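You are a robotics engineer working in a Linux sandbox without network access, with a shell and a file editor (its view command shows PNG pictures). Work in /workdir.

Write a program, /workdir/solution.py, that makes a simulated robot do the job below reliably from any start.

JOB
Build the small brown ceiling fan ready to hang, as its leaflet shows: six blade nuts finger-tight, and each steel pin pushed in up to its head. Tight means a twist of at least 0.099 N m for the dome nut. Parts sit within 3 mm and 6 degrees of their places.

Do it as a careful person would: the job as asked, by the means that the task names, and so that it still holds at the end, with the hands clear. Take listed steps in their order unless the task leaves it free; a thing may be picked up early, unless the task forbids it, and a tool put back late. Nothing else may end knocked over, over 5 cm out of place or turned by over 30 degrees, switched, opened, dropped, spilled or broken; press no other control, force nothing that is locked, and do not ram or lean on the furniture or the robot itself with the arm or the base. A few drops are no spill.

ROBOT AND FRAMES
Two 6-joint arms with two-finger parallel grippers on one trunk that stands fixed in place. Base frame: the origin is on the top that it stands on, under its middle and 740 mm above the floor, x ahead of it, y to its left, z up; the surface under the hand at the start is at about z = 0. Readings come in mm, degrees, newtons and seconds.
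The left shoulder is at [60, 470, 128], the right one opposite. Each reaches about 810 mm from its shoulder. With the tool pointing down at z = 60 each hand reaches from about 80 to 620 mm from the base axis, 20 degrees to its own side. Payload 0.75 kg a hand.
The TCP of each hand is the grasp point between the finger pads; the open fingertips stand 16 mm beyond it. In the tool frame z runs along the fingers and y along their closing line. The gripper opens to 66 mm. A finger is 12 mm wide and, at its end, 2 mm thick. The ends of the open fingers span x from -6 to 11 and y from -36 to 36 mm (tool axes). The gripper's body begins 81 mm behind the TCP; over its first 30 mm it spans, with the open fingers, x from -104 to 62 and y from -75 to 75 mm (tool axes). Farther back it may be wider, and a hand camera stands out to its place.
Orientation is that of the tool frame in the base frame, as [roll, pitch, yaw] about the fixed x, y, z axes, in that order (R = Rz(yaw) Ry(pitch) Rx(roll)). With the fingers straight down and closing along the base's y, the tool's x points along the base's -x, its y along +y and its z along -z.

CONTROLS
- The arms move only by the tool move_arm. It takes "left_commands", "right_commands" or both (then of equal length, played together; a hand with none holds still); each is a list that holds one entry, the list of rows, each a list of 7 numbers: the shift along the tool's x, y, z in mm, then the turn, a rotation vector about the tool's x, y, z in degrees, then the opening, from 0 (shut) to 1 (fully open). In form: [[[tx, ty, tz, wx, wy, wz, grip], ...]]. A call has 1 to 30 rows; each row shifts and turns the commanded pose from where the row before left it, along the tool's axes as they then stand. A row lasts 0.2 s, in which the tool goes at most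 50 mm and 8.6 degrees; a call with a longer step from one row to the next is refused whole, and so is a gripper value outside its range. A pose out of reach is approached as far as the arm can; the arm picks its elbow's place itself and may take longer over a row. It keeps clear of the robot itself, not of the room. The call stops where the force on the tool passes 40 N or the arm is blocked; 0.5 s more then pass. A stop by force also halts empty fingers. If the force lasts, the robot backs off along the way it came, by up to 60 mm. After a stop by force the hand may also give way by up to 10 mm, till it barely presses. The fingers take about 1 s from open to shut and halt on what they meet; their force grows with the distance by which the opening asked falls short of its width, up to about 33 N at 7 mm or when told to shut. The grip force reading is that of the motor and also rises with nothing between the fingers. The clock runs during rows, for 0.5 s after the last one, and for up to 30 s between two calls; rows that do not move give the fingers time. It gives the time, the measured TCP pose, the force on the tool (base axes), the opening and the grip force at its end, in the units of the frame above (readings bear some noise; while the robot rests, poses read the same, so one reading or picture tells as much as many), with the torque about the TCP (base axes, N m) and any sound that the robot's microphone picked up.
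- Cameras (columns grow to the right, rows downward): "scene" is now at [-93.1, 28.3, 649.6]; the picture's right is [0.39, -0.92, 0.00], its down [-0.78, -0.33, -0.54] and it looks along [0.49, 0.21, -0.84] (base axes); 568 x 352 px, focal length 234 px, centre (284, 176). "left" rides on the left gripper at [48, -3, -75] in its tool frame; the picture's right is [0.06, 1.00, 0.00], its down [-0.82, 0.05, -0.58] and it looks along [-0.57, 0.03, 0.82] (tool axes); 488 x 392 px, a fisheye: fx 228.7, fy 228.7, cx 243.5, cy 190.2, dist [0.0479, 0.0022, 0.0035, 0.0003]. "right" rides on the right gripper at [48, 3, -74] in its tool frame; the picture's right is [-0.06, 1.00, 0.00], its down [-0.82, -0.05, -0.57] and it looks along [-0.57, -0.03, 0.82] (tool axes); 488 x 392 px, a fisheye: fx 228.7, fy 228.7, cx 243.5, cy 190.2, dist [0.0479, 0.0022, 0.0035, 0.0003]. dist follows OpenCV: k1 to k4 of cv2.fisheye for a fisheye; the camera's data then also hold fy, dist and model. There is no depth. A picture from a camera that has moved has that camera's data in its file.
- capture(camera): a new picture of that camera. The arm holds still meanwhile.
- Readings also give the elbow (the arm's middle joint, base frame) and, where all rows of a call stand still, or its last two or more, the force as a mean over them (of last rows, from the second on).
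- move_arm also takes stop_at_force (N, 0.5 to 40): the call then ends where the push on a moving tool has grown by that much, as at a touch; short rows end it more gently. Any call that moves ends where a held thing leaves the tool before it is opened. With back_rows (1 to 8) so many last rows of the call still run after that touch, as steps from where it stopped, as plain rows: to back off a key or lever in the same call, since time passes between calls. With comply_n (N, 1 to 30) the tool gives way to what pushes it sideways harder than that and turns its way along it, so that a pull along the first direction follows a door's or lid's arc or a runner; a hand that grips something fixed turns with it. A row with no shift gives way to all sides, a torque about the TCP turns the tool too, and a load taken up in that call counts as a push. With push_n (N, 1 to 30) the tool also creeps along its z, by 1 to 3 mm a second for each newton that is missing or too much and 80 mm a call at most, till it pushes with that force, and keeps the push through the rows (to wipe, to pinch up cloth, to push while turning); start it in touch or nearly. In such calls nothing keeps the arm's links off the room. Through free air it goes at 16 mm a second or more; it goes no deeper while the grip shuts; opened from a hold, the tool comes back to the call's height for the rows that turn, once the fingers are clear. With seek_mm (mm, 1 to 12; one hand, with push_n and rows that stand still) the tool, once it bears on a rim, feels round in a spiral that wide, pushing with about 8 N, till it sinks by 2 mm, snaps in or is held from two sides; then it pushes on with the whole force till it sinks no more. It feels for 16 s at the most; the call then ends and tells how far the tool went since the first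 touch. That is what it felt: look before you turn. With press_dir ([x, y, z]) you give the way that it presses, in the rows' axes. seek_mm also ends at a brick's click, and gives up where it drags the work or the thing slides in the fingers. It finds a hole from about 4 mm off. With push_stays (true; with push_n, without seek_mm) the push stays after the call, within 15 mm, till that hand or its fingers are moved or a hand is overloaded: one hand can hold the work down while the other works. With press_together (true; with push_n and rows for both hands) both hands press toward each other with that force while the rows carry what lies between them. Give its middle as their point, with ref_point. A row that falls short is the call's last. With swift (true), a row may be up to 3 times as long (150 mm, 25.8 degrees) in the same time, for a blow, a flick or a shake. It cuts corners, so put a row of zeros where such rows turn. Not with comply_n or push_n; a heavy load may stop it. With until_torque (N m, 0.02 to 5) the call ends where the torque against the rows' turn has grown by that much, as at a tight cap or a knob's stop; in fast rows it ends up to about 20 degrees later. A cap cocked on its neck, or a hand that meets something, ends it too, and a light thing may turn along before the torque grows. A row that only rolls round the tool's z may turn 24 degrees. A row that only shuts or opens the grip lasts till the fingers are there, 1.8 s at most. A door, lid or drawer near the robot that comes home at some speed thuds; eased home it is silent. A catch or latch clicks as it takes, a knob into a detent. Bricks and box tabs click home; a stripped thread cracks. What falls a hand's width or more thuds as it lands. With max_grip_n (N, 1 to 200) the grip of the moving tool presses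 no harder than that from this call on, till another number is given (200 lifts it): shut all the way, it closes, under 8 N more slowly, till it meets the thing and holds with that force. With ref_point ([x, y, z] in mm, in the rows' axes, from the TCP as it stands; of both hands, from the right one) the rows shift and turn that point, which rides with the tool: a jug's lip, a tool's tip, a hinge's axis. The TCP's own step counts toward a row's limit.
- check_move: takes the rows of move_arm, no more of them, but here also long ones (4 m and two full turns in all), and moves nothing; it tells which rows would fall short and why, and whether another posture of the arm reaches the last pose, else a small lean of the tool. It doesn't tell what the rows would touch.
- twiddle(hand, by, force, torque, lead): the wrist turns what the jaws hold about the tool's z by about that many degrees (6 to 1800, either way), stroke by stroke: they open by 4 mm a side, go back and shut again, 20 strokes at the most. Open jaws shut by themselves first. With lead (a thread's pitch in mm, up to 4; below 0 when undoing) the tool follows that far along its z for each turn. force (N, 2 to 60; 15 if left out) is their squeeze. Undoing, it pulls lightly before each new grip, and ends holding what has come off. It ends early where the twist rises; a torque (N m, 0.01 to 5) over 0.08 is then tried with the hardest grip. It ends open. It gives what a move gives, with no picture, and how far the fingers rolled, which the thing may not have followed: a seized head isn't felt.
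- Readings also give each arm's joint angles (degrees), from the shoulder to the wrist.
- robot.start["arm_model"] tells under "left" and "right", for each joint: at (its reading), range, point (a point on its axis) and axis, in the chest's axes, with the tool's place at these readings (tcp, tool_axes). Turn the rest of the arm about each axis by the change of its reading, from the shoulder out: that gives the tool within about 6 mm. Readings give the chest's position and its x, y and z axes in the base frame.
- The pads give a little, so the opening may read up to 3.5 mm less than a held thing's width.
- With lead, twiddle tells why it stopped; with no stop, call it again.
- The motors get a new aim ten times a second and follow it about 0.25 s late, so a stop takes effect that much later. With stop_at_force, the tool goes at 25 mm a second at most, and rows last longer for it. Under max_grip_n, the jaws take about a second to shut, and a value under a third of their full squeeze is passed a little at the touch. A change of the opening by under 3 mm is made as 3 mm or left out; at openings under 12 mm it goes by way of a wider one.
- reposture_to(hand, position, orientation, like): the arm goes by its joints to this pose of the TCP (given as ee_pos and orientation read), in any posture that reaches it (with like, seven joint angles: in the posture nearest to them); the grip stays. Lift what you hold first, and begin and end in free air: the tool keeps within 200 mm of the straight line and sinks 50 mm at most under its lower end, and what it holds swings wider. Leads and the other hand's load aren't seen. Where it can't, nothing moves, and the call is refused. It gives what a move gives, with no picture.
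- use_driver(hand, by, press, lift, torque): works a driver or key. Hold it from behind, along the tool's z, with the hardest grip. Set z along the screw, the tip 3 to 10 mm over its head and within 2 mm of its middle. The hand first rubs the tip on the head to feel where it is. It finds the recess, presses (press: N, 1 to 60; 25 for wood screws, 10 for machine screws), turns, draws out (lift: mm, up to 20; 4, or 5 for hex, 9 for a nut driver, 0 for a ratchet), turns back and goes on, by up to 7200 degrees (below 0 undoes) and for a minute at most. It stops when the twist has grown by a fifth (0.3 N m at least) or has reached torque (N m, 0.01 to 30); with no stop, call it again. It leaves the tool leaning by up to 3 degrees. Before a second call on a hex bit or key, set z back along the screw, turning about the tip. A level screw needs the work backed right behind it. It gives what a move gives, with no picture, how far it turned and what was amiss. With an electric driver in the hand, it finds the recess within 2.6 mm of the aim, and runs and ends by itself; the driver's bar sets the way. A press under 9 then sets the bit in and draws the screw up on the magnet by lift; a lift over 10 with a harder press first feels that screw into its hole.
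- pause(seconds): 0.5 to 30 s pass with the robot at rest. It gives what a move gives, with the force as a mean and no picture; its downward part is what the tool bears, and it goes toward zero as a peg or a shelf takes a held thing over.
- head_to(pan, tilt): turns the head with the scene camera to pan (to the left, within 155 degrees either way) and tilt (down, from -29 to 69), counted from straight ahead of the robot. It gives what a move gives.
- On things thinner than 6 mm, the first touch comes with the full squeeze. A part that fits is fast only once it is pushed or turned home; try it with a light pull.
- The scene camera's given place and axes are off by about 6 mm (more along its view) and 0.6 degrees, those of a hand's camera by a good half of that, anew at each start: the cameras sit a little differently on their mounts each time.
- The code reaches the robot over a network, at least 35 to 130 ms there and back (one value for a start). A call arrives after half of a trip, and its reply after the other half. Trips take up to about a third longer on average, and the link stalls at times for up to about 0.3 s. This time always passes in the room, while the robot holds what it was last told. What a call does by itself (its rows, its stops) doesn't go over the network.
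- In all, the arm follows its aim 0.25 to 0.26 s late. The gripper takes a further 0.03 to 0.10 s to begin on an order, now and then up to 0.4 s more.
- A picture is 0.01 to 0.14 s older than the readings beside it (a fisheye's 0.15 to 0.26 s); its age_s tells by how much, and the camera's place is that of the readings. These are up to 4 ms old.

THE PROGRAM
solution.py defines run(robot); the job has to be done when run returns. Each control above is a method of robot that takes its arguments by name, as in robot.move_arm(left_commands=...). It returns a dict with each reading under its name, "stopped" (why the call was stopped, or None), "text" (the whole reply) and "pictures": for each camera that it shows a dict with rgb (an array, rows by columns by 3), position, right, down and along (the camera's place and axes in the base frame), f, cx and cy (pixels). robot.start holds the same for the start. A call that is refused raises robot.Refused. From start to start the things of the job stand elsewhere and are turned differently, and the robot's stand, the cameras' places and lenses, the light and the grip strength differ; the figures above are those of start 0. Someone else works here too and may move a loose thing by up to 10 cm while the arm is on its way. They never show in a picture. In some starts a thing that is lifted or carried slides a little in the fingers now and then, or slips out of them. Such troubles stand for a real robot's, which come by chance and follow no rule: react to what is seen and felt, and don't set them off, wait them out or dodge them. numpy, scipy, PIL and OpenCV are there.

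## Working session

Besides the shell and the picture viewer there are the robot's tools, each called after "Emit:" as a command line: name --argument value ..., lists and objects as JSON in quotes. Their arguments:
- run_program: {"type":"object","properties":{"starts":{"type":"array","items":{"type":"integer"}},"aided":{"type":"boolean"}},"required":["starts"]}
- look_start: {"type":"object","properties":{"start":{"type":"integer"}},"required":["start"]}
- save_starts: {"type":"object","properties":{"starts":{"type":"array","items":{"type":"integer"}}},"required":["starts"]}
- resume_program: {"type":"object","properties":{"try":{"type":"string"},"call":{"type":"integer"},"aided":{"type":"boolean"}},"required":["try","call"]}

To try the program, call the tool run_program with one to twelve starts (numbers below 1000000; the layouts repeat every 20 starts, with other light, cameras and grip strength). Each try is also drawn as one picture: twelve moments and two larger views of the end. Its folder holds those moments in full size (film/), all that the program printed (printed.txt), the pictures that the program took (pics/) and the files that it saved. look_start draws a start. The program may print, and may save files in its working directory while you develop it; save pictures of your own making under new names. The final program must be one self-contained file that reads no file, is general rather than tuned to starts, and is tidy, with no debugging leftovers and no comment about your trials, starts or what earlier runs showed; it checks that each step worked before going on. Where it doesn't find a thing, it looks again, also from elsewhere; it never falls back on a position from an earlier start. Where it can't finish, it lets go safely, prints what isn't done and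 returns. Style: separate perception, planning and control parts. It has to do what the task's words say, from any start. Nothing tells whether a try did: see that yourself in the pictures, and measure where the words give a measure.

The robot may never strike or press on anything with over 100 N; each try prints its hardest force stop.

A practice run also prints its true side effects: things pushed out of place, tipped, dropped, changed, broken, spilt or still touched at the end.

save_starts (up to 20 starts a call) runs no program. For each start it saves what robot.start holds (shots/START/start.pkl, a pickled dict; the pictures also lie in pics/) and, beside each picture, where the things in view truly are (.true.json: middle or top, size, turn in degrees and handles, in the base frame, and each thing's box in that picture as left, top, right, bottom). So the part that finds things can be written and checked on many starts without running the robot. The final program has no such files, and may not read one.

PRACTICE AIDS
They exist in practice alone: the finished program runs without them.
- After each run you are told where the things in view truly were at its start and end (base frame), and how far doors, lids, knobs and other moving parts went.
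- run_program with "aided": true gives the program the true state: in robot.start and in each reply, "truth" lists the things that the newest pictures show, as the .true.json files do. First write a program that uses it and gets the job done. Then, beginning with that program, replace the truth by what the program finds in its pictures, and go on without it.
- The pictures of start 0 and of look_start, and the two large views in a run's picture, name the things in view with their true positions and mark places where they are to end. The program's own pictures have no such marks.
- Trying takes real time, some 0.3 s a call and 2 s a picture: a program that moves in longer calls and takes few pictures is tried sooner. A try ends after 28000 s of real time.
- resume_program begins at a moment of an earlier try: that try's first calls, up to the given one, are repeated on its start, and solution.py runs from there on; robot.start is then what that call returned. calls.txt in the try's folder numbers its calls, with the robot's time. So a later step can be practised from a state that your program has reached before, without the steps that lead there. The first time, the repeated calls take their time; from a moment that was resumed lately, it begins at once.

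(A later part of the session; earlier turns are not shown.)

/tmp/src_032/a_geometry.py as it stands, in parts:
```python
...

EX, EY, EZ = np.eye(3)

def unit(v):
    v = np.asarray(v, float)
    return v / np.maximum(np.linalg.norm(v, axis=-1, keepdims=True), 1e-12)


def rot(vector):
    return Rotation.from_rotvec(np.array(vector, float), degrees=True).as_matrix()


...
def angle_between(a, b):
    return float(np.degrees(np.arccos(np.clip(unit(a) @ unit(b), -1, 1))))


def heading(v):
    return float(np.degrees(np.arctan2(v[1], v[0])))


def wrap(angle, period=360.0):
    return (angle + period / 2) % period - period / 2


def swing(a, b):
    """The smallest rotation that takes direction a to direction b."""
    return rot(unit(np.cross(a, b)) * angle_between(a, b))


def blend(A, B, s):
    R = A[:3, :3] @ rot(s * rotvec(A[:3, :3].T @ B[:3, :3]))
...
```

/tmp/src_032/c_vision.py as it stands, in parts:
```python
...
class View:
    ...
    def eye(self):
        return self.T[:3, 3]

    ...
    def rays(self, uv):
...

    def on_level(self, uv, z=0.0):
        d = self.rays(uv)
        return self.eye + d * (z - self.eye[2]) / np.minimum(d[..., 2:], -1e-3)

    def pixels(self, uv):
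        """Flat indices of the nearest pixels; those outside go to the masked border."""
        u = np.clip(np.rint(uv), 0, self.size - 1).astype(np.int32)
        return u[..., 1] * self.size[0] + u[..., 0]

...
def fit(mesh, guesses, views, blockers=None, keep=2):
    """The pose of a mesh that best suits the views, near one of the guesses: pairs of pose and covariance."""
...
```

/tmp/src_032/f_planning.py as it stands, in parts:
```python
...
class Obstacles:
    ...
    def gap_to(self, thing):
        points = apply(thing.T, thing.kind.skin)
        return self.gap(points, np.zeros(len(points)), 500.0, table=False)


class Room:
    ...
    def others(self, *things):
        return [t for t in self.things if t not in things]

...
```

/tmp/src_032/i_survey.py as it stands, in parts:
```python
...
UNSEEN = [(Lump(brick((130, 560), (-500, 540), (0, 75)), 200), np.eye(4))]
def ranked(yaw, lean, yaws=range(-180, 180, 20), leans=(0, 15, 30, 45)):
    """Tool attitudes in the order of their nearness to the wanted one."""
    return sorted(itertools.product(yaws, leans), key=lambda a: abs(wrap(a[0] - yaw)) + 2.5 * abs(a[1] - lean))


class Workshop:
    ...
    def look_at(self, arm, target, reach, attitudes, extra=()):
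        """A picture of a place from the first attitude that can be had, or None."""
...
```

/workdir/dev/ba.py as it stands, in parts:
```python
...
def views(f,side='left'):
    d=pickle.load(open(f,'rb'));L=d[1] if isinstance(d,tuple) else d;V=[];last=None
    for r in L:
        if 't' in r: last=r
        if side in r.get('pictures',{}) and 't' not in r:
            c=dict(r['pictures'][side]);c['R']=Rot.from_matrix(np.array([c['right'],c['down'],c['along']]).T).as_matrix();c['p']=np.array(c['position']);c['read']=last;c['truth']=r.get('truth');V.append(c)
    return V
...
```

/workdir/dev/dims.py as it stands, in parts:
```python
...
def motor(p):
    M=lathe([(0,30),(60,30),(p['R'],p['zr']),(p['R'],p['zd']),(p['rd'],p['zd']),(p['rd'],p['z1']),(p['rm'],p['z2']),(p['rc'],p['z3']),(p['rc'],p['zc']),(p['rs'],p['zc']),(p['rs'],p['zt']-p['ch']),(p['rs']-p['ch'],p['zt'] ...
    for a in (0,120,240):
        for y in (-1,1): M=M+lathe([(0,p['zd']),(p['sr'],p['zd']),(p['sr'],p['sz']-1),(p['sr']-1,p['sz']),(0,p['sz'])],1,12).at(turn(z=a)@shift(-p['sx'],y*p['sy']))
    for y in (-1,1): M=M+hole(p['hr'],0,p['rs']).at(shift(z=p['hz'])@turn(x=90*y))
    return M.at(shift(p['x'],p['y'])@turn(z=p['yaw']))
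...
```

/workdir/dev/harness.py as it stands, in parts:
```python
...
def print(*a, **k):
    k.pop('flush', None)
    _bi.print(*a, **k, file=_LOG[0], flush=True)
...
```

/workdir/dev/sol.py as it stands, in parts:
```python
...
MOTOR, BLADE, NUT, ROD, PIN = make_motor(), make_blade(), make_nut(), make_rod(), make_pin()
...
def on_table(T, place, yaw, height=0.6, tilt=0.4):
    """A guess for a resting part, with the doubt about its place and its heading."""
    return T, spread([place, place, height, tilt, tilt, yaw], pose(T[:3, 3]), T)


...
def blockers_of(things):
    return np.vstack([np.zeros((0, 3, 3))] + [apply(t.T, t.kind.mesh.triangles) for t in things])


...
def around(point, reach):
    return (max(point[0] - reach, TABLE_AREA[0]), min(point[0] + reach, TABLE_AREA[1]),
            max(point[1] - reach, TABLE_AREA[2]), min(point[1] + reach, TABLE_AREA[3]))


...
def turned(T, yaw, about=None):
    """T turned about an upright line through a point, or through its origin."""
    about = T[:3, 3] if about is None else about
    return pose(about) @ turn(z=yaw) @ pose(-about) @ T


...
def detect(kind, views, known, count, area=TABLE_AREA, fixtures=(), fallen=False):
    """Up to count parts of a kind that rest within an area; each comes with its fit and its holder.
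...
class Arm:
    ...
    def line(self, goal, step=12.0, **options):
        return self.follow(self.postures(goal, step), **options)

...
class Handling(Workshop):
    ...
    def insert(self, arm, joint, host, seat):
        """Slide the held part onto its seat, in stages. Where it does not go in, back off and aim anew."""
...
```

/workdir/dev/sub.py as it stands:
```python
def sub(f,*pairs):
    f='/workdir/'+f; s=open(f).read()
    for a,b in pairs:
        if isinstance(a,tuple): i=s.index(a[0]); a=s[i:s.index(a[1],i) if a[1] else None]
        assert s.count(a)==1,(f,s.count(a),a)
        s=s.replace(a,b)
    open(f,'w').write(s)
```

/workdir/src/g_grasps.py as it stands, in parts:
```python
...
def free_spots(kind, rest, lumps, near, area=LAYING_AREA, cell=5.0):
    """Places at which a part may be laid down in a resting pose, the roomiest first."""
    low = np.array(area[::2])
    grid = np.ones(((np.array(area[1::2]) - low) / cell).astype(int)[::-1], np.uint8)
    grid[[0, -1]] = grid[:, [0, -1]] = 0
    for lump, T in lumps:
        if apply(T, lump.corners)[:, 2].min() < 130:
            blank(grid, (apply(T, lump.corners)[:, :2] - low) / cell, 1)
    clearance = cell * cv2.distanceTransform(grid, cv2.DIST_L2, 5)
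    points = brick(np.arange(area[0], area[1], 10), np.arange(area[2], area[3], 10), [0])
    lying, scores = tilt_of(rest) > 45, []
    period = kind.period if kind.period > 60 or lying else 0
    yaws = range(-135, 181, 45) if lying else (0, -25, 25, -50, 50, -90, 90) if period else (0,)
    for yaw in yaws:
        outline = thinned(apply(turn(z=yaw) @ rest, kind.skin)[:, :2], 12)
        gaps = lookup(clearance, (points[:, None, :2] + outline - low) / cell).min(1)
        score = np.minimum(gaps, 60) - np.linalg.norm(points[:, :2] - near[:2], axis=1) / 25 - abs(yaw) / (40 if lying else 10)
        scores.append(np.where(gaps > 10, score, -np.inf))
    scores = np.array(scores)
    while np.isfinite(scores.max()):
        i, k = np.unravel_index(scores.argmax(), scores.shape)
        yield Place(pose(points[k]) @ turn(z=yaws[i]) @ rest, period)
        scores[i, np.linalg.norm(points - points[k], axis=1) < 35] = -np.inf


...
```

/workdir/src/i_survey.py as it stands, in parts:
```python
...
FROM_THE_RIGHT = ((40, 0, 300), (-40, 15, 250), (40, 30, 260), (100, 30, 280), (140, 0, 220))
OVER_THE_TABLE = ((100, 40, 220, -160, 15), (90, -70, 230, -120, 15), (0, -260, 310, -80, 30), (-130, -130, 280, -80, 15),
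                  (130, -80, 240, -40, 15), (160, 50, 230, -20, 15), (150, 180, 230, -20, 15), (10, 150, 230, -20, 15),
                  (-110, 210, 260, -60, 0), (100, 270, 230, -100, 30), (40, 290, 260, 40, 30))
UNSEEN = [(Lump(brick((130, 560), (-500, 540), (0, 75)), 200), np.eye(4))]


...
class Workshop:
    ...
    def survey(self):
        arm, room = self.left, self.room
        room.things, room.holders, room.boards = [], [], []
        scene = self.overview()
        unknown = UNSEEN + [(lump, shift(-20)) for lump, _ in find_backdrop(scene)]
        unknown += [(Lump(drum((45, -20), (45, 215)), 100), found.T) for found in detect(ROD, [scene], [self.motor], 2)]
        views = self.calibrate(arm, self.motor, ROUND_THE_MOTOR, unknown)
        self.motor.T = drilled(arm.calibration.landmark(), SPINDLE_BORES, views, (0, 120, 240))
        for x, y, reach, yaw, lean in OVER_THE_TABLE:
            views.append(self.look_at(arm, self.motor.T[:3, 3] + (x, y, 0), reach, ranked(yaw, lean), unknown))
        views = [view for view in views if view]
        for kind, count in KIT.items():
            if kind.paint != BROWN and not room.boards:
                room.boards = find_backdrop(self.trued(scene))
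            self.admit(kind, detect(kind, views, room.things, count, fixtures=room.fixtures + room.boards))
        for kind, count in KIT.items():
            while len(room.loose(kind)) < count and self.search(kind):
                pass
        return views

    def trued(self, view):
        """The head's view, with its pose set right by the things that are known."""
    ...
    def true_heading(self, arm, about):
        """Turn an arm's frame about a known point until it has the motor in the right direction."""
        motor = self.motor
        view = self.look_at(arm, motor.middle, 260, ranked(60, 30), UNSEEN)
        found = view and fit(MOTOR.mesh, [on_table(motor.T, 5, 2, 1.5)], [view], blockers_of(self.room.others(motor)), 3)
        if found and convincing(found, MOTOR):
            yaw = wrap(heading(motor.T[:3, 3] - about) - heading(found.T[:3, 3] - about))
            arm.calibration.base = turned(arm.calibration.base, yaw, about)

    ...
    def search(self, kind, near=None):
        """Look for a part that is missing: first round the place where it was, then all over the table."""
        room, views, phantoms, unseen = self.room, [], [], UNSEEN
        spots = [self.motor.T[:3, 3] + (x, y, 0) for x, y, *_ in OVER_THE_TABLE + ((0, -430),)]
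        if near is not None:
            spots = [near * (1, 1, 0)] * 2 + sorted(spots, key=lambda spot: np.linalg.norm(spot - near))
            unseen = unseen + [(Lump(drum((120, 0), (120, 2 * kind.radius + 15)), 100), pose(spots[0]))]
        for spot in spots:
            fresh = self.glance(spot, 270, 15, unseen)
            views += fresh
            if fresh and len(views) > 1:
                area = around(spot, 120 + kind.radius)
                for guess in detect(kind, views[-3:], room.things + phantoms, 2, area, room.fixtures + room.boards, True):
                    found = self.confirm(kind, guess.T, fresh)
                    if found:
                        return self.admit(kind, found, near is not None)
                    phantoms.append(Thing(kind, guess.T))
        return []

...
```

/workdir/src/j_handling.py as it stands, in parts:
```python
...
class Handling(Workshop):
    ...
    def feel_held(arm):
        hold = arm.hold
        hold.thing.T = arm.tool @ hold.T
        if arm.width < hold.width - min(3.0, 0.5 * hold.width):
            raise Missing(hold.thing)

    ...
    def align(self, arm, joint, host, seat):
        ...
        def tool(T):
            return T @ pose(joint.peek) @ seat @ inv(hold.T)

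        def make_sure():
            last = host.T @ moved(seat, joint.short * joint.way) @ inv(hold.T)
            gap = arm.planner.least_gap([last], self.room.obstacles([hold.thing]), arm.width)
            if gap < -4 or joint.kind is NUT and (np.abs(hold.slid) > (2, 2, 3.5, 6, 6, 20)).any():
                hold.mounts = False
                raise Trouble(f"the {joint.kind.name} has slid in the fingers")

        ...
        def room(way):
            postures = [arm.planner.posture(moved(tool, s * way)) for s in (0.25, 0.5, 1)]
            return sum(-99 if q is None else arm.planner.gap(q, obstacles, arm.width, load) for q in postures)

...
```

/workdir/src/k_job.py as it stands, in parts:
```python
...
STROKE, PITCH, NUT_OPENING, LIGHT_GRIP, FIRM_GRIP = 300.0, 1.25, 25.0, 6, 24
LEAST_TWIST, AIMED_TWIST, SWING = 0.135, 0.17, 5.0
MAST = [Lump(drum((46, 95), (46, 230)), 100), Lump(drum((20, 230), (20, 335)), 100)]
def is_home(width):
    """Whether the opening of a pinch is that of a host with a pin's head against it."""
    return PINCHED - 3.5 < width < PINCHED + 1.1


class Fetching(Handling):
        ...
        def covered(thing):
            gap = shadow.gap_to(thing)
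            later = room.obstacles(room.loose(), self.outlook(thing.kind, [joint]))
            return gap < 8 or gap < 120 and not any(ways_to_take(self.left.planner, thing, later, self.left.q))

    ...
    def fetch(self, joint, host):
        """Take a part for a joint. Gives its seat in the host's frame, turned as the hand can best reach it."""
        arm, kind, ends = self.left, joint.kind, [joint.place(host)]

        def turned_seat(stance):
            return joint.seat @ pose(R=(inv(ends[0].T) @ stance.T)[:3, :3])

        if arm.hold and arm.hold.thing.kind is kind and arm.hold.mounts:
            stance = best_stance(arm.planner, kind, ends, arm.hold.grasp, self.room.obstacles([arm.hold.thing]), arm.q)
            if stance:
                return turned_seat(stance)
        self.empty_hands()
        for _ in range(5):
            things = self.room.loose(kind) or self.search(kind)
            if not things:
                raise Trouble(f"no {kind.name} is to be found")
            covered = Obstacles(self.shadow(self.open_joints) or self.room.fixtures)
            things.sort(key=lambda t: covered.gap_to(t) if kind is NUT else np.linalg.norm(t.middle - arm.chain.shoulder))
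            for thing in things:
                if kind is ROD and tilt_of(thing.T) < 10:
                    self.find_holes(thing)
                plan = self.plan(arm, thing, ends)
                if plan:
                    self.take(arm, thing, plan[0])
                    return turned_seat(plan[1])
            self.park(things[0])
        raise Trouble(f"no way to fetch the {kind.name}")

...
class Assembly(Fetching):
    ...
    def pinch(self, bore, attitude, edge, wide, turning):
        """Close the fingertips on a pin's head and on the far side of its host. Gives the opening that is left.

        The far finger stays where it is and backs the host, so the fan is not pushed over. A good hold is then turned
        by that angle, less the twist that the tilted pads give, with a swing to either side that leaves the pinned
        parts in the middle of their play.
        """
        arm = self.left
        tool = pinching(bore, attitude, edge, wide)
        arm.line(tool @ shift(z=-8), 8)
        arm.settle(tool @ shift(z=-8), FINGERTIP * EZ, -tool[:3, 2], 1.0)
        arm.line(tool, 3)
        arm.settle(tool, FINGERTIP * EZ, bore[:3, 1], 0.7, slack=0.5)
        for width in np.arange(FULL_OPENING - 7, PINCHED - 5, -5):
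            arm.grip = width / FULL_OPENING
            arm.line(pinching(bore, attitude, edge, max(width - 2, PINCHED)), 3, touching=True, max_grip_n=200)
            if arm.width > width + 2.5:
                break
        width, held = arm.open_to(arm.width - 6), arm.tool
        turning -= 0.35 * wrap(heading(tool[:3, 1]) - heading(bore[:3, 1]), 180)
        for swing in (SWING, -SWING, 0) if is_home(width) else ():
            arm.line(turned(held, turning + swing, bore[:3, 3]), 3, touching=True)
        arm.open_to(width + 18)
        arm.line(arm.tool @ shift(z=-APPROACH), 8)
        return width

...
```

```bash
cd /workdir; cp -r src /tmp/src_033; export OPENBLAS_NUM_THREADS=1; python - <<'E'
exec(open('dev/sub.py').read())
sub('src/k_job.py',
 ("LEAST_TWIST, AIMED_TWIST, SWING = 0.135, 0.17, 5.0","LEAST_TWIST, AIMED_TWIST = 0.135, 0.17"),
 ("""        by that angle, less the twist that the tilted pads give, with a swing to either side that leaves the pinned
        parts in the middle of their play.
""","""        by that angle. The tilted pads twist the host, so the turn first goes that much beyond, which takes the twist
        out of the play of the parts below.
"""),
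 ("""        turning -= 0.35 * wrap(heading(tool[:3, 1]) - heading(bore[:3, 1]), 180)
        for swing in (SWING, -SWING, 0) if is_home(width) else ():
            arm.line(turned(held, turning + swing, bore[:3, 3]), 3, touching=True)
""","""        askew = wrap(heading(tool[:3, 1]) - heading(bore[:3, 1]), 180)
        for share in (0.75, -0.25) if is_home(width) else ():
            arm.line(turned(held, turning + share * askew, bore[:3, 3]), 3, touching=True)
"""),
 ("""            things.sort(key=lambda t: covered.gap_to(t) if kind is NUT else np.linalg.norm(t.middle - arm.chain.shoulder))
""","""            things.sort(key=covered.gap_to if kind is NUT else lambda t: np.linalg.norm(t.middle - arm.chain.shoulder))
"""))
sub('src/j_handling.py',
 ("min(3.0, 0.5 * hold.width)","min(3.0, 0.8 * hold.width)"),
 ("""            if gap < -4 or joint.kind is NUT and (np.abs(hold.slid) > (2, 2, 3.5, 6, 6, 20)).any():
""","""            cocked = joint.kind is NUT and (np.abs(hold.slid) > (2, 2, 3.5, 6, 6, 20)).any()
            if gap < -4 or cocked or arm.width < 0.6 * hold.grasp.width:
"""))
sub('src/a_geometry.py',
 ("EX, EY, EZ = np.eye(3)","EY, EZ = np.eye(3)[1:]"),
 ('''def swing(a, b):
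    """The smallest rotation that takes direction a to direction b."""
    return rot(unit(np.cross(a, b)) * angle_between(a, b))


''',""))
sub('src/c_vision.py',
 ('''    def on_level(self, uv, z=0.0):
        d = self.rays(uv)
        return self.eye + d * (z - self.eye[2]) / np.minimum(d[..., 2:], -1e-3)

''',""))
sub('src/g_grasps.py',
 ("""        score = np.minimum(gaps, 60) - np.linalg.norm(points[:, :2] - near[:2], axis=1) / 25 - abs(yaw) / (40 if lying else 10)
        scores.append(np.where(gaps > 10, score, -np.inf))
""","""        cost = np.linalg.norm(points[:, :2] - near[:2], axis=1) / 25 + abs(yaw) / (40 if lying else 10)
        scores.append(np.where(gaps > 10, np.minimum(gaps, 60) - cost, -np.inf))
"""))
sub('src/i_survey.py',
 ("""OVER_THE_TABLE = ((100, 40, 220, -160, 15), (90, -70, 230, -120, 15), (0, -260, 310, -80, 30), (-130, -130, 280, -80, 15),
                  (130, -80, 240, -40, 15), (160, 50, 230, -20, 15), (150, 180, 230, -20, 15), (10, 150, 230, -20, 15),
                  (-110, 210, 260, -60, 0), (100, 270, 230, -100, 30), (40, 290, 260, 40, 30))
""","""OVER_THE_TABLE = ((100, 40, 220, -160, 15), (90, -70, 230, -120, 15), (0, -260, 310, -80, 30),
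                  (-130, -130, 280, -80, 15), (130, -80, 240, -40, 15), (160, 50, 230, -20, 15),
                  (150, 180, 230, -20, 15), (10, 150, 230, -20, 15), (-110, 210, 260, -60, 0),
                  (100, 270, 230, -100, 30), (40, 290, 260, 40, 30))
"""),
 ("""                pass
        return views
""","""                pass
"""),
 ("""        view = self.look_at(arm, motor.middle, 260, ranked(60, 30), UNSEEN)
        found = view and fit(MOTOR.mesh, [on_table(motor.T, 5, 2, 1.5)], [view], blockers_of(self.room.others(motor)), 3)
""","""        view = self.look_at(arm, motor.middle, 260, ranked(60, 30), UNSEEN)
        found = view and fit(MOTOR.mesh, [on_table(motor.T, 5, 2, 1.5)], [view], blockers, 3)
"""),
 ("""        motor = self.motor
        view = self.look_at(arm, motor.middle""","""        motor, blockers = self.motor, blockers_of(self.room.others(self.motor))
        view = self.look_at(arm, motor.middle"""),
 ("""                area = around(spot, 120 + kind.radius)
                for guess in detect(kind, views[-3:], room.things + phantoms, 2, area, room.fixtures + room.boards, True):
""","""                area, fixtures = around(spot, 120 + kind.radius), room.fixtures + room.boards
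                for guess in detect(kind, views[-3:], room.things + phantoms, 2, area, fixtures, True):
"""))
E
grep -n "\.rays\|def rays" src/*.py; tools/build.sh; python tools/lint.py | tail -5; git diff --stat 2>/dev/null | tail -1; cat src/f_planning.py
```

```text
src/c_vision.py:64:    def rays(self, uv):
unused globals: ['blade_joint', 'nut_joint', 'run']
unused methods: ['rays']
unused attrs: []
unknown attrs: ['AXES', 'FRICTION', 'FRICTION_PER_NM', 'REACH', 'SAG', 'SAG_PER_NM', 'SCATTER', 'SIGMAS', 'WRIST_STIFFNESS']
long lines: []


# ======================================================================================
# Planning: free space and ways through it
# ======================================================================================

class Trouble(Exception):
    """A step cannot go on as it was planned."""


class Obstacles:
    """Convex lumps at their places, over the table."""

    def __init__(self, placed):
        self.planes = [lump.planes @ inv(T) for lump, T in placed]
        self.middles = np.array([apply(T, lump.middle) for lump, T in placed])
        self.radii = np.array([lump.radius for lump, _ in placed])

    def gap(self, points, margins, limit=30.0, table=True):
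        """The least distance of the points, less their margins, to anything; at most limit."""
        least = min(limit, (points[:, 2] - margins).min()) if table else limit
        near = cdist(points, self.middles) - self.radii - margins[:, None] < least
        for k in np.nonzero(near.any(0))[0]:
            planes, chosen = self.planes[k], near[:, k]
            least = min(least, ((points[chosen] @ planes[:, :3].T + planes[:, 3]).max(1) - margins[chosen]).min())
        return least

    def gap_to(self, thing):
        points = apply(thing.T, thing.kind.skin)
        return self.gap(points, np.zeros(len(points)), 500.0, table=False)


class Room:
    """All that is known to stand on the table."""

    def __init__(self, shoulders):
        self.things, self.holders, self.boards = [], [], []
        self.fixtures = [(Lump(drum((55, 0), (55, 110)), 100), np.eye(4)),
                         (Lump(drum((40, 110), (40, 700)), 100), np.eye(4))]
        for x, y, _ in shoulders:
            self.fixtures += [(Lump(drum((108, 0), (108, 25), (70, 60)), 100), shift(x, y)),
                              (Lump(drum((75, 0), (75, 170)), 100), shift(x, y))]

    def loose(self, kind=None):
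        return [t for t in self.things if not t.fitted and kind in (None, t.kind)]

    def others(self, *things):
        return [t for t in self.things if t not in things]

    def obstacles(self, without=(), extra=()):
        return Obstacles(self.fixtures + self.boards + self.holders + lumps_of(self.others(*without)) + list(extra))


def finger_skin():
    corners = finger_corners(0, 1)
    return np.vstack([Lump(np.vstack([a, b]), spacing).skin
                      for a, b, spacing in zip(corners, corners[1:], (3.5, 6, 8, 10, 10))])


FINGER_SKIN = finger_skin()
BODY_SKIN = np.vstack([Lump(points, 14).skin for points in HAND_BODY])


def hand_skin(width):
    """Points on the hand, and margins for them that grow with their distance from the fingertips."""
    finger = FINGER_SKIN + (0, width / 2, 0)
    points = np.vstack([finger, finger * (1, -1, 1), BODY_SKIN])
    return points, 0.6 + 0.045 * (FINGERTIP - points[:, 2])


class Planner:
    """Postures and routes of one arm."""

    REACH = np.array([7.5, 7.5, 6.0, 3.5, 3.5, 3.0])

    def __init__(self, calibration):
        self.calibration, self.chain = calibration, calibration.chain
        self.limits = self.chain.limits + (6, -6)
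        self.limits[2], self.limits[4, 0] = (24, 150), 14
        self.random = np.random.default_rng(0)

    def posture(self, T):
        q = self.calibration.solve(T)
        if q is None or (q < self.limits[:, 0]).any() or (q > self.limits[:, 1]).any():
            return None
        return q if np.hypot(*(T[:2, 3] - self.chain.shoulder[:2])) > 160 else None

    def strain(self, q):
        """A cost for postures near the joints' limits."""
        room = np.minimum(q - self.limits[:, 0], self.limits[:, 1] - q)
        return float((ramp(room, 25, 0) ** 2).sum())

    def gap(self, q, obstacles, width, load=None, table=True):
        """Free distance round the arm; load holds the points of what it carries, in the tool's axes."""
        frames = self.calibration.frames(q)
        shoulder, elbow, wrist = (frames[k][:3, 3] for k in (1, 2, 4))
        links = np.vstack([np.linspace(shoulder, elbow, 7)[4:], np.linspace(elbow, wrist, 9)])
        points, margins = hand_skin(width)
        if load is not None:
            points, margins = np.vstack([points, load]), np.r_[margins, np.zeros(len(load))]
        points, margins = np.vstack([apply(frames[-1], points), links]), np.r_[margins, np.full(len(links), 52)]
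        return obstacles.gap(points, margins, table=table)

    def least_gap(self, poses, obstacles, width, load=None):
        """The least distance to things along straight lines through the poses; below zero if there is no way."""
        least, last = 30.0, None
        for A, B in zip(poses, poses[1:] or poses):
            for s in np.linspace(0, 1, int(distance(A, B) / 12) + 2):
                q = self.posture(blend(A, B, s))
                if q is None or last is not None and np.abs(q - last).max() > 25:
                    return -99.0
                least, last = min(least, self.gap(q, obstacles, width, load, table=False)), q
                if least < 0:
                    return least
        return least

    def length(self, a, b):
        return np.linalg.norm((a - b) * self.REACH, axis=-1)

    def route(self, start, goal, obstacles, width, load=None, margin=16.0, widening=0.12):
        """Postures between which the arm can go straight in its joints."""
        ends = [(q, self.gap(q, obstacles, width, load) - 1) for q in (start, goal)]

        def free(a, b):
            n = int(self.length(a, b) / 12) + 2
            for k in self.random.permutation(n):
                q = a + (b - a) * k / (n - 1)
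                needed = min([margin] + [gap + widening * self.length(q, end) for end, gap in ends])
                if self.gap(q, obstacles, width, load) < needed:
                    return False
            return True

        if free(start, goal):
            return [start, goal]
        trees = [[[start]], [[goal]]]
        for tree in trees:
            tool = self.calibration.tool(tree[0][0])
            for way in (EZ, -tool[:3, 2], unit(EZ - tool[:3, 2])):
                q = self.posture(moved(tool, 70 * way))
                if q is not None and free(tree[0][0], q):
                    tree.append(tree[0] + [q])
        for first, last in itertools.product(*trees):
            if free(first[-1], last[-1]):
                return shortened(first + last[::-1], free)
        for k in range(400):
            tree, other = trees[k % 2], trees[1 - k % 2]
            scatter = min(0.4 + k / 60, 2.5) * np.array([14, 12, 14, 14, 16, 25])
            q = start + (goal - start) * self.random.random() + scatter * (self.random.normal(size=6) - np.eye(6)[1])
            q = np.clip(q, self.limits[:, 0], self.limits[:, 1])
            branch = min(tree, key=lambda path: self.length(path[-1], q))
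            q = branch[-1] + (q - branch[-1]) * min(1.0, 300 / (self.length(branch[-1], q) + 1e-9))
            if self.posture(self.calibration.tool(q)) is None or not free(branch[-1], q):
                continue
            tree.append(branch + [q])
            meet = min(other, key=lambda path: self.length(path[-1], q))
            if free(q, meet[-1]):
                return shortened((tree[-1] + meet[::-1])[::-1 if k % 2 else 1], free)
        if margin > 5:
            return self.route(start, goal, obstacles, width, load, margin / 2, widening / 2)
        raise Trouble("no free way for the arm")

    def vantages(self, target, reach, attitudes, obstacles, width=FULL_OPENING, load=None):
        """Those postures with the given yaws and leans from which the camera sees a target beyond the fingers."""
        for yaw, lean in attitudes:
            tool = pose(target, pointing(yaw, lean))
            q = self.posture(tool @ pose(-self.calibration.mount()[:3, 3] - reach * (rot(-15 * EY) @ EZ)))
            if q is not None and self.gap(q, obstacles, width, load) > 15:
                yield q


def shortened(path, free):
    result, i = [path[0]], 0
    while i < len(path) - 1:
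        i = next(j for j in range(len(path) - 1, i, -1) if j == i + 1 or free(path[i], path[j]))
        result.append(path[i])
    return result
```

```bash
cd /workdir; export OPENBLAS_NUM_THREADS=1; python - <<'E'
s=open('src/c_vision.py').read()
a=s.index("    def rays(self, uv):"); b=s.index("    def pixels(self, uv):")
open('src/c_vision.py','w').write(s[:a]+s[b:])
E
grep -n "rays\|on_level\|\bEX\b" dev/harness.py dev/x_full.py dev/dbg.py tools/tr.py; tools/build.sh; python tools/lint.py | tail -5; python -c "
import sys; sys.path.insert(0,'dev'); import sol; print('ok')"; echo "LIMIT = 3900" > /tmp/x.py; tools/build.sh dev/harness.py dev/x_full.py /tmp/x.py; python -c "import solution; print('ok')"; head -5 runs/033_start52/calls.txt; ls runs/033_start52 | head -80 | tr '\n' ' '; df -h /workdir | tail -1
```

```text
unused globals: ['blade_joint', 'nut_joint', 'run']
unused methods: []
unused attrs: []
unknown attrs: ['AXES', 'FRICTION', 'FRICTION_PER_NM', 'REACH', 'SAG', 'SAG_PER_NM', 'SCATTER', 'SIGMAS', 'WRIST_STIFFNESS']
long lines: []
ok
ok
1 2.0 s reposture_to
2 4.6 s move_arm
3 4.6 s capture
4 9.4 s move_arm
5 9.4 s capture
calls.txt ck_044.pkl ck_072.pkl ck_1003.pkl ck_1039.pkl ck_1070.pkl ck_1128.pkl ck_1163.pkl ck_1215.pkl ck_1219.pkl ck_138.pkl ck_242.pkl ck_259.pkl ck_333.pkl ck_400.pkl ck_500.pkl ck_517.pkl ck_595.pkl ck_690.pkl ck_811.pkl ck_832.pkl ck_867.pkl ck_923.pkl ck_950.pkl dbg_047.jpg dbg_075.jpg dbg_1006.jpg dbg_1042.jpg dbg_1073.jpg dbg_1133.jpg dbg_1167.jpg dbg_1219.jpg dbg_143.jpg dbg_205.jpg dbg_247.jpg dbg_261.jpg dbg_329.jpg dbg_336.jpg dbg_405.jpg dbg_480.jpg dbg_505.jpg dbg_519.jpg dbg_581.jpg dbg_599.jpg dbg_670.jpg dbg_694.jpg dbg_789.jpg dbg_816.jpg dbg_835.jpg dbg_870.jpg dbg_927.jpg dbg_953.jpg film film.png follow.pkl log.pkl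 log.txt pics printed.txt solution.py /dev/vda        252G  5.8G   76G   8% /
```

Emit:
run_program --starts '[60,61,62,63,64,65,66,67]'

```text
start 60: the program ran to its end; ended at 2269 s after 1352 calls; force stops 0; side effects: none; picture: runs/034_start60/film.png
truly, at the start (base frame, mm): short fan blade middle [310.0, -4.0, 8.0], turned -1.0 degrees; short fan blade middle [344.0, -115.0, 8.0], turned 2.0 degrees; short fan blade middle [482.0, -231.0, 8.0], turned -1.0 degrees; down rod middle [385.0, 490.0, 105.0], turned -90.0 degrees; steel pin middle [440.0, 410.0, 15.0], turned -177.0 degrees; bell canopy middle [220.0, 323.0, 33.0], turned -90.0 degrees; trim ring middle [355.0, 342.0, 6.0], turned -76.0 degrees; cup canopy middle [261.0, 456.0, 27.0], turned -79.0 degrees; shackle middle [380.0, 401.0, 31.0], turned -59.0 degrees; steel pin middle [480.0, 410.0, 15.0], turned -3.0 degrees; rubber reel middle [430.0, 335.0, 23.0], turned 0.0 degrees; steel pin middle [520.0, 410.0, 15.0], turned -177.0 degrees; dome nut middle [468.0, 296.0, 8.0], turned -92.0 degrees; dome nut middle [497.0, 230.0, 8.0], turned -88.0 degrees; dome nut middle [474.0, 196.0, 8.0], turned -126.0 degrees; dome nut middle [407.0, 90.0, 8.0], turned -67.0 degrees
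truly, at the end (base frame, mm): short fan blade middle [155.0, 150.0, 80.0], turned 180.0 degrees; short fan blade middle [422.0, -4.0, 80.0], turned -61.0 degrees; short fan blade middle [422.0, 305.0, 80.0], turned 60.0 degrees; down rod middle [333.0, 150.0, 205.0], turned -92.0 degrees; bell canopy middle [333.0, 150.0, 131.0], turned -151.0 degrees; trim ring middle [333.0, 150.0, 170.0], turned -109.0 degrees; cup canopy middle [333.0, 150.0, 203.0], turned 172.0 degrees; shackle middle [333.0, 151.0, 303.0], turned -90.0 degrees; steel pin middle [333.0, 151.0, 285.0], turned -179.0 degrees; rubber reel middle [333.0, 150.0, 321.0], turned 179.0 degrees; steel pin middle [333.0, 151.0, 320.0], turned 180.0 degrees; dome nut middle [386.0, 199.0, 86.0], turned 7.0 degrees; dome nut middle [264.0, 172.0, 86.0], turned 50.0 degrees; dome nut middle [387.0, 103.0, 86.0], turned -76.0 degrees; dome nut middle [348.0, 80.0, 86.0], turned -87.0 degrees; dome nut middle [265.0, 128.0, 86.0], turned -71.0 degrees
truly, parts that move: door turns from 0 (shut) to 100 (open) degrees: 0 at the start, 0 to 0 on the way, 0 at the end

start 61: the program ran to its end; ended at 2221 s after 1283 calls; force stops 0; side effects: none; picture: runs/034_start61/film.png
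truly, at the start (base frame, mm): short fan blade middle [360.0, -13.0, 8.0], turned 1.0 degrees; short fan blade middle [338.0, -114.0, 8.0], turned 1.0 degrees; short fan blade middle [296.0, -265.0, 8.0], turned 18.0 degrees; down rod middle [385.0, 490.0, 105.0], turned -90.0 degrees; steel pin middle [440.0, 410.0, 15.0], turned -177.0 degrees; bell canopy middle [238.0, 309.0, 33.0], turned -82.0 degrees; trim ring middle [333.0, 309.0, 6.0], turned -95.0 degrees; cup canopy middle [255.0, 439.0, 27.0], turned -62.0 degrees; shackle middle [395.0, 433.0, 31.0], turned -86.0 degrees; steel pin middle [480.0, 410.0, 15.0], turned -3.0 degrees; rubber reel middle [430.0, 335.0, 23.0], turned 0.0 degrees; steel pin middle [520.0, 410.0, 15.0], turned -177.0 degrees; dome nut middle [460.0, 275.0, 8.0], turned -62.0 degrees; dome nut middle [417.0, 200.0, 8.0], turned -54.0 degrees; dome nut middle [435.0, 166.0, 8.0], turned -117.0 degrees; dome nut middle [477.0, 240.0, 8.0], turned -77.0 degrees
truly, at the end (base frame, mm): short fan blade middle [156.0, 158.0, 80.0], turned 178.0 degrees; short fan blade middle [419.0, -4.0, 80.0], turned -62.0 degrees; short fan blade middle [428.0, 304.0, 80.0], turned 58.0 degrees; down rod middle [334.0, 152.0, 205.0], turned -91.0 degrees; steel pin middle [335.0, 153.0, 285.0], turned 179.0 degrees; bell canopy middle [335.0, 152.0, 131.0], turned -21.0 degrees; trim ring middle [335.0, 152.0, 170.0], turned -113.0 degrees; cup canopy middle [335.0, 152.0, 203.0], turned -62.0 degrees; shackle middle [334.0, 153.0, 303.0], turned -93.0 degrees; rubber reel middle [334.0, 152.0, 321.0], turned 177.0 degrees; steel pin middle [334.0, 153.0, 320.0], turned 178.0 degrees; dome nut middle [265.0, 132.0, 86.0], turned 163.0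 degrees; dome nut middle [389.0, 200.0, 86.0], turned -115.0 degrees; dome nut middle [351.0, 223.0, 86.0], turned 125.0 degrees; dome nut middle [266.0, 177.0, 86.0], turned -71.0 degrees; dome nut middle [387.0, 103.0, 86.0], turned -1.0 degrees

start 62: the program ran to its end; ended at 2200 s after 1302 calls; force stops 0; side effects: none; picture: runs/034_start62/film.png
truly, at the start (base frame, mm): short fan blade middle [315.0, -2.0, 8.0], turned 4.0 degrees; short fan blade middle [362.0, -120.0, 8.0], turned 2.0 degrees; short fan blade middle [323.0, -239.0, 8.0], turned 2.0 degrees; down rod middle [385.0, 490.0, 105.0], turned -90.0 degrees; steel pin middle [440.0, 410.0, 15.0], turned -177.0 degrees; bell canopy middle [165.0, 229.0, 33.0], turned -103.0 degrees; trim ring middle [318.0, 296.0, 6.0], turned -63.0 degrees; cup canopy middle [231.0, 444.0, 27.0], turned -58.0 degrees; shackle middle [392.0, 382.0, 31.0], turned -94.0 degrees; steel pin middle [480.0, 410.0, 15.0], turned -3.0 degrees; rubber reel middle [430.0, 335.0, 23.0], turned 0.0 degrees; steel pin middle [520.0, 410.0, 15.0], turned -177.0 degrees; dome nut middle [389.0, 240.0, 8.0], turned -114.0 degrees; dome nut middle [479.0, 292.0, 8.0], turned -71.0 degrees; dome nut middle [490.0, 226.0, 8.0], turned -114.0 degrees; dome nut middle [436.0, 219.0, 8.0], turned -107.0 degrees
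truly, at the end (base frame, mm): short fan blade middle [156.0, 147.0, 80.0], turned -179.0 degrees; short fan blade middle [427.0, -2.0, 80.0], turned -59.0 degrees; short fan blade middle [420.0, 307.0, 80.0], turned 61.0 degrees; down rod middle [335.0, 150.0, 205.0], turned -86.0 degrees; bell canopy middle [335.0, 150.0, 131.0], turned -39.0 degrees; trim ring middle [335.0, 150.0, 170.0], turned -79.0 degrees; cup canopy middle [335.0, 150.0, 203.0], turned -54.0 degrees; shackle middle [335.0, 151.0, 303.0], turned 91.0 degrees; steel pin middle [335.0, 151.0, 285.0], turned -179.0 degrees; rubber reel middle [334.0, 150.0, 321.0], turned -179.0 degrees; steel pin middle [334.0, 151.0, 320.0], turned -179.0 degrees; dome nut middle [387.0, 200.0, 86.0], turned -56.0 degrees; dome nut middle [265.0, 171.0, 86.0], turned 130.0 degrees; dome nut middle [351.0, 80.0, 86.0], turned 112.0 degrees; dome nut middle [267.0, 126.0, 86.0], turned 103.0 degrees; dome nut middle [389.0, 104.0, 86.0], turned -7.0 degrees

start 63: the program ran to its end; ended at 2593 s after 1663 calls; force stops 0; side effects: none; picture: runs/034_start63/film.png
truly, at the start (base frame, mm): short fan blade middle [389.0, -6.0, 8.0], turned 4.0 degrees; short fan blade middle [370.0, -112.0, 8.0], turned 0.0 degrees; short fan blade middle [259.0, -248.0, 8.0], turned -19.0 degrees; down rod middle [385.0, 490.0, 105.0], turned -90.0 degrees; steel pin middle [440.0, 410.0, 15.0], turned -177.0 degrees; bell canopy middle [183.0, 267.0, 33.0], turned -96.0 degrees; trim ring middle [378.0, 256.0, 6.0], turned -91.0 degrees; cup canopy middle [297.0, 397.0, 27.0], turned -100.0 degrees; shackle middle [384.0, 418.0, 31.0], turned -75.0 degrees; steel pin middle [480.0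, 410.0, 15.0], turned -3.0 degrees; rubber reel middle [430.0, 335.0, 23.0], turned 0.0 degrees; steel pin middle [520.0, 410.0, 15.0], turned -177.0 degrees; dome nut middle [388.0, 365.0, 8.0], turned -109.0 degrees; dome nut middle [499.0, 325.0, 8.0], turned -104.0 degrees; dome nut middle [501.0, 261.0, 8.0], turned -100.0 degrees; dome nut middle [451.0, 140.0, 8.0], turned -123.0 degrees
truly, at the end (base frame, mm): short fan blade middle [157.0, 148.0, 80.0], turned -180.0 degrees; short fan blade middle [426.0, -2.0, 80.0], turned -60.0 degrees; short fan blade middle [421.0, 307.0, 80.0], turned 60.0 degrees; down rod middle [335.0, 151.0, 205.0], turned -87.0 degrees; bell canopy middle [335.0, 150.0, 131.0], turned -16.0 degrees; trim ring middle [335.0, 150.0, 170.0], turned 83.0 degrees; cup canopy middle [334.0, 150.0, 203.0], turned -166.0 degrees; shackle middle [335.0, 151.0, 303.0], turned -90.0 degrees; steel pin middle [335.0, 151.0, 285.0], turned -178.0 degrees; rubber reel middle [335.0, 150.0, 321.0], turned 0.0 degrees; steel pin middle [334.0, 151.0, 320.0], turned -179.0 degrees; dome nut middle [267.0, 127.0, 86.0], turned 47.0 degrees; dome nut middle [266.0, 172.0, 86.0], turned 107.0 degrees; dome nut middle [389.0, 104.0, 86.0], turned -60.0 degrees; dome nut middle [348.0, 222.0, 86.0], turned 126.0 degrees; dome nut middle [387.0, 200.0, 86.0], turned -175.0 degrees

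start 64: the program ran to its end; ended at 1093 s after 629 calls; force stops 0; side effects: sf reel is still touched; picture: runs/034_start64/film.png
truly, at the start (base frame, mm): short fan blade middle [370.0, -5.0, 8.0], turned 0.0 degrees; short fan blade middle [380.0, -105.0, 8.0], turned -2.0 degrees; short fan blade middle [297.0, -243.0, 8.0], turned 7.0 degrees; down rod middle [385.0, 490.0, 105.0], turned -90.0 degrees; steel pin middle [440.0, 410.0, 15.0], turned -177.0 degrees; bell canopy middle [152.0, 213.0, 33.0], turned -69.0 degrees; trim ring middle [380.0, 264.0, 6.0], turned -88.0 degrees; cup canopy middle [229.0, 367.0, 27.0], turned -123.0 degrees; shackle middle [360.0, 401.0, 31.0], turned -91.0 degrees; steel pin middle [480.0, 410.0, 15.0], turned -3.0 degrees; rubber reel middle [430.0, 335.0, 23.0], turned 0.0 degrees; steel pin middle [520.0, 410.0, 15.0], turned -177.0 degrees; dome nut middle [500.0, 329.0, 8.0], turned -73.0 degrees; dome nut middle [450.0, 242.0, 8.0], turned -91.0 degrees; dome nut middle [443.0, 201.0, 8.0], turned -92.0 degrees; dome nut middle [408.0, 66.0, 8.0], turned -77.0 degrees
truly, at the end (base frame, mm): short fan blade middle [156.0, 156.0, 80.0], turned 177.0 degrees; short fan blade middle [416.0, -9.0, 80.0], turned -63.0 degrees; short fan blade middle [297.0, -243.0, 8.0], turned 7.0 degrees; down rod middle [385.0, 490.0, 105.0], turned -90.0 degrees; steel pin middle [440.0, 410.0, 15.0], turned -177.0 degrees; bell canopy middle [165.0, 22.0, 33.0], turned -158.0 degrees; trim ring middle [293.0, 440.0, 6.0], turned -13.0 degrees; cup canopy middle [229.0, 367.0, 27.0], turned -123.0 degrees; shackle middle [360.0, 401.0, 31.0], turned -91.0 degrees; steel pin middle [480.0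, 410.0, 15.0], turned -3.0 degrees; rubber reel middle [143.0, 323.0, 42.0], turned -153.0 degrees; steel pin middle [520.0, 410.0, 15.0], turned -177.0 degrees; dome nut middle [266.0, 174.0, 86.0], turned -135.0 degrees; dome nut middle [264.0, 130.0, 86.0], turned 102.0 degrees; dome nut middle [443.0, 201.0, 8.0], turned -92.0 degrees; dome nut middle [180.0, 264.0, 8.0], turned -120.0 degrees
 nuts)
    ~~~~~~~~~~~~~~^^^^^^^^^^^^^
  File "solution.py", line 2841, in fix_blade
    self.persist(self.clear_for, joint)
    ~~~~~~~~~~~~^^^^^^^^^^^^^^^^^^^^^^^
  File "solution.py", line 2343, in persist
    raise Trouble(str(trouble))
<run_path>.Trouble: the left arm was stopped: out of reach

start 65: the program ran to its end; ended at 1010 s after 575 calls; force stops 0; side effects: sf reel is still touched; picture: runs/034_start65/film.png
truly, at the start (base frame, mm): short fan blade middle [371.0, -7.0, 8.0], turned 1.0 degrees; short fan blade middle [363.0, -109.0, 8.0], turned 2.0 degrees; short fan blade middle [465.0, -213.0, 8.0], turned 1.0 degrees; down rod middle [385.0, 490.0, 105.0], turned -90.0 degrees; steel pin middle [440.0, 410.0, 15.0], turned -177.0 degrees; bell canopy middle [282.0, 322.0, 33.0], turned -109.0 degrees; trim ring middle [377.0, 342.0, 6.0], turned -85.0 degrees; cup canopy middle [276.0, 450.0, 27.0], turned -96.0 degrees; shackle middle [375.0, 399.0, 31.0], turned -109.0 degrees; steel pin middle [480.0, 410.0, 15.0], turned -3.0 degrees; rubber reel middle [430.0, 335.0, 23.0], turned 0.0 degrees; steel pin middle [520.0, 410.0, 15.0], turned -177.0 degrees; dome nut middle [434.0, 234.0, 8.0], turned -60.0 degrees; dome nut middle [459.0, 277.0, 8.0], turned -62.0 degrees; dome nut middle [449.0, 142.0, 8.0],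 turned -63.0 degrees; dome nut middle [497.0, 252.0, 8.0], turned -62.0 degrees
truly, at the end (base frame, mm): short fan blade middle [156.0, 159.0, 80.0], turned 177.0 degrees; short fan blade middle [416.0, -8.0, 80.0], turned -63.0 degrees; short fan blade middle [465.0, -213.0, 8.0], turned 1.0 degrees; down rod middle [385.0, 490.0, 105.0], turned -90.0 degrees; bell canopy middle [282.0, 322.0, 33.0], turned -109.0 degrees; trim ring middle [377.0, 342.0, 6.0], turned -85.0 degrees; cup canopy middle [276.0, 450.0, 27.0], turned -96.0 degrees; shackle middle [375.0, 399.0, 31.0], turned -109.0 degrees; steel pin middle [480.0, 410.0, 15.0], turned -3.0 degrees; rubber reel middle [201.0, 386.0, 36.0], turned -123.0 degrees; steel pin middle [520.0, 410.0, 15.0], turned -177.0 degrees; dome nut middle [385.0, 100.0, 86.0], turned -64.0 degrees; dome nut middle [346.0, 79.0, 86.0], turned 106.0 degrees; studded fan motor middle [334.0, 150.0, 84.0], turned -92.0 degrees; red lead middle [295.0, -522.0, 3.0]; black lead middle [295.0, -400.0, 3.0]
 nuts)
    ~~~~~~~~~~~~~~^^^^^^^^^^^^^
  File "solution.py", line 2841, in fix_blade
    self.persist(self.clear_for, joint)
    ~~~~~~~~~~~~^^^^^^^^^^^^^^^^^^^^^^^
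  File "solution.py", line 2343, in persist
    raise Trouble(str(trouble))
<run_path>.Trouble: the left arm was stopped: out of reach

start 66: the program ran to its end; ended at 639 s after 322 calls; force stops 0; side effects: none; picture: runs/034_start66/film.png
truly, at the start (base frame, mm): short fan blade middle [384.0, -7.0, 8.0], turned 3.0 degrees; short fan blade middle [370.0, -112.0, 8.0], turned 0.0 degrees; short fan blade middle [432.0, -257.0, 8.0], turned 15.0 degrees; down rod middle [385.0, 490.0, 105.0], turned -90.0 degrees; steel pin middle [440.0, 410.0, 15.0], turned -177.0 degrees; bell canopy middle [165.0, 216.0, 33.0], turned -61.0 degrees; trim ring middle [310.0, 246.0, 6.0], turned -80.0 degrees; cup canopy middle [253.0, 351.0, 27.0], turned -75.0 degrees; shackle middle [396.0, 430.0, 31.0], turned -97.0 degrees; steel pin middle [480.0, 410.0, 15.0], turned -3.0 degrees; rubber reel middle [430.0, 335.0, 23.0], turned 0.0 degrees; steel pin middle [520.0, 410.0, 15.0], turned -177.0 degrees; dome nut middle [444.0, 227.0, 8.0], turned -58.0 degrees; dome nut middle [480.0, 250.0, 8.0], turned -107.0 degrees; dome nut middle [430.0, 94.0, 8.0], turned -110.0 degrees; dome nut middle [441.0, 269.0, 8.0], turned -96.0 degrees
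truly, at the end (base frame, mm): short fan blade middle [156.0, 158.0, 80.0], turned 177.0 degrees; short fan blade middle [370.0, -112.0, 8.0], turned 0.0 degrees; short fan blade middle [432.0, -257.0, 8.0], turned 15.0 degrees; down rod middle [385.0, 490.0, 105.0], turned -90.0 degrees; steel pin middle [440.0, 410.0, 15.0], turned -177.0 degrees; bell canopy middle [146.0, 330.0, 33.0], turned -45.0 degrees; trim ring middle [310.0, 246.0, 6.0], turned -80.0 degrees; cup canopy middle [253.0, 351.0, 27.0], turned -75.0 degrees; shackle middle [396.0, 430.0, 31.0], turned -97.0 degrees; rubber reel middle [430.0, 335.0, 23.0], turned 0.0 degrees; dome nut middle [444.0, 227.0, 8.0], turned -58.0 degrees; dome nut middle [266.0, 175.0, 86.0], turned 109.0 degrees; dome nut middle [217.0, 39.0, 8.0], turned -75.0 degrees; dome nut middle [265.0, 131.0, 86.0], turned -134.0 degrees; dome nut middle [423.0, 138.0, 7.0], turned -56.0 degrees; dome nut middle [498.0, 185.0, 8.0], turned -64.0 degrees
ade(joint, nuts)
    ~~~~~~~~~~~~~~^^^^^^^^^^^^^
  File "solution.py", line 2841, in fix_blade
    self.persist(self.clear_for, joint)
    ~~~~~~~~~~~~^^^^^^^^^^^^^^^^^^^^^^^
  File "solution.py", line 2343, in persist
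    raise Trouble(str(trouble))
<run_path>.Trouble: no way to move the nut aside

start 67: the program ran to its end; ended at 2505 s after 1412 calls; force stops 0; side effects: none; picture: runs/034_start67/film.png
truly, at the start (base frame, mm): short fan blade middle [314.0, 3.0, 8.0], turned 0.0 degrees; short fan blade middle [378.0, -105.0, 8.0], turned -5.0 degrees; short fan blade middle [304.0, -234.0, 8.0], turned -1.0 degrees; down rod middle [385.0, 490.0, 105.0], turned -90.0 degrees; steel pin middle [440.0, 410.0, 15.0], turned -177.0 degrees; bell canopy middle [217.0, 335.0, 33.0], turned -90.0 degrees; trim ring middle [423.0, 251.0, 6.0], turned -116.0 degrees; cup canopy middle [233.0, 468.0, 27.0], turned -98.0 degrees; shackle middle [372.0, 410.0, 31.0], turned -94.0 degrees; steel pin middle [480.0, 410.0, 15.0], turned -3.0 degrees; rubber reel middle [430.0, 335.0, 23.0], turned 0.0 degrees; steel pin middle [520.0, 410.0, 15.0], turned -177.0 degrees; dome nut middle [451.0, 197.0, 8.0], turned -117.0 degrees; dome nut middle [409.0, 191.0, 8.0], turned -104.0 degrees; dome nut middle [449.0, 141.0, 8.0], turned -56.0 degrees; dome nut middle [500.0, 217.0, 8.0], turned -75.0 degrees
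truly, at the end (base frame, mm): short fan blade middle [156.0, 166.0, 80.0], turned 175.0 degrees; short fan blade middle [409.0, -10.0, 80.0], turned -65.0 degrees; short fan blade middle [435.0, 298.0, 80.0], turned 55.0 degrees; down rod middle [333.0, 152.0, 205.0], turned -96.0 degrees; bell canopy middle [334.0, 152.0, 131.0], turned -157.0 degrees; trim ring middle [333.0, 152.0, 170.0], turned 152.0 degrees; cup canopy middle [333.0, 151.0, 203.0], turned 167.0 degrees; shackle middle [334.0, 152.0, 303.0], turned 85.0 degrees; steel pin middle [334.0, 153.0, 285.0], turned 175.0 degrees; rubber reel middle [334.0, 152.0, 321.0], turned -5.0 degrees; steel pin middle [333.0, 153.0, 320.0], turned -5.0 degrees; dome nut middle [263.0, 135.0, 86.0], turned -74.0 degrees; dome nut middle [343.0, 80.0, 86.0], turned 76.0 degrees; dome nut middle [391.0, 196.0, 86.0], turned 180.0 degrees; dome nut middle [354.0, 221.0, 86.0], turned -113.0 degrees; dome nut middle [267.0, 179.0, 86.0], turned 44.0 degrees
```

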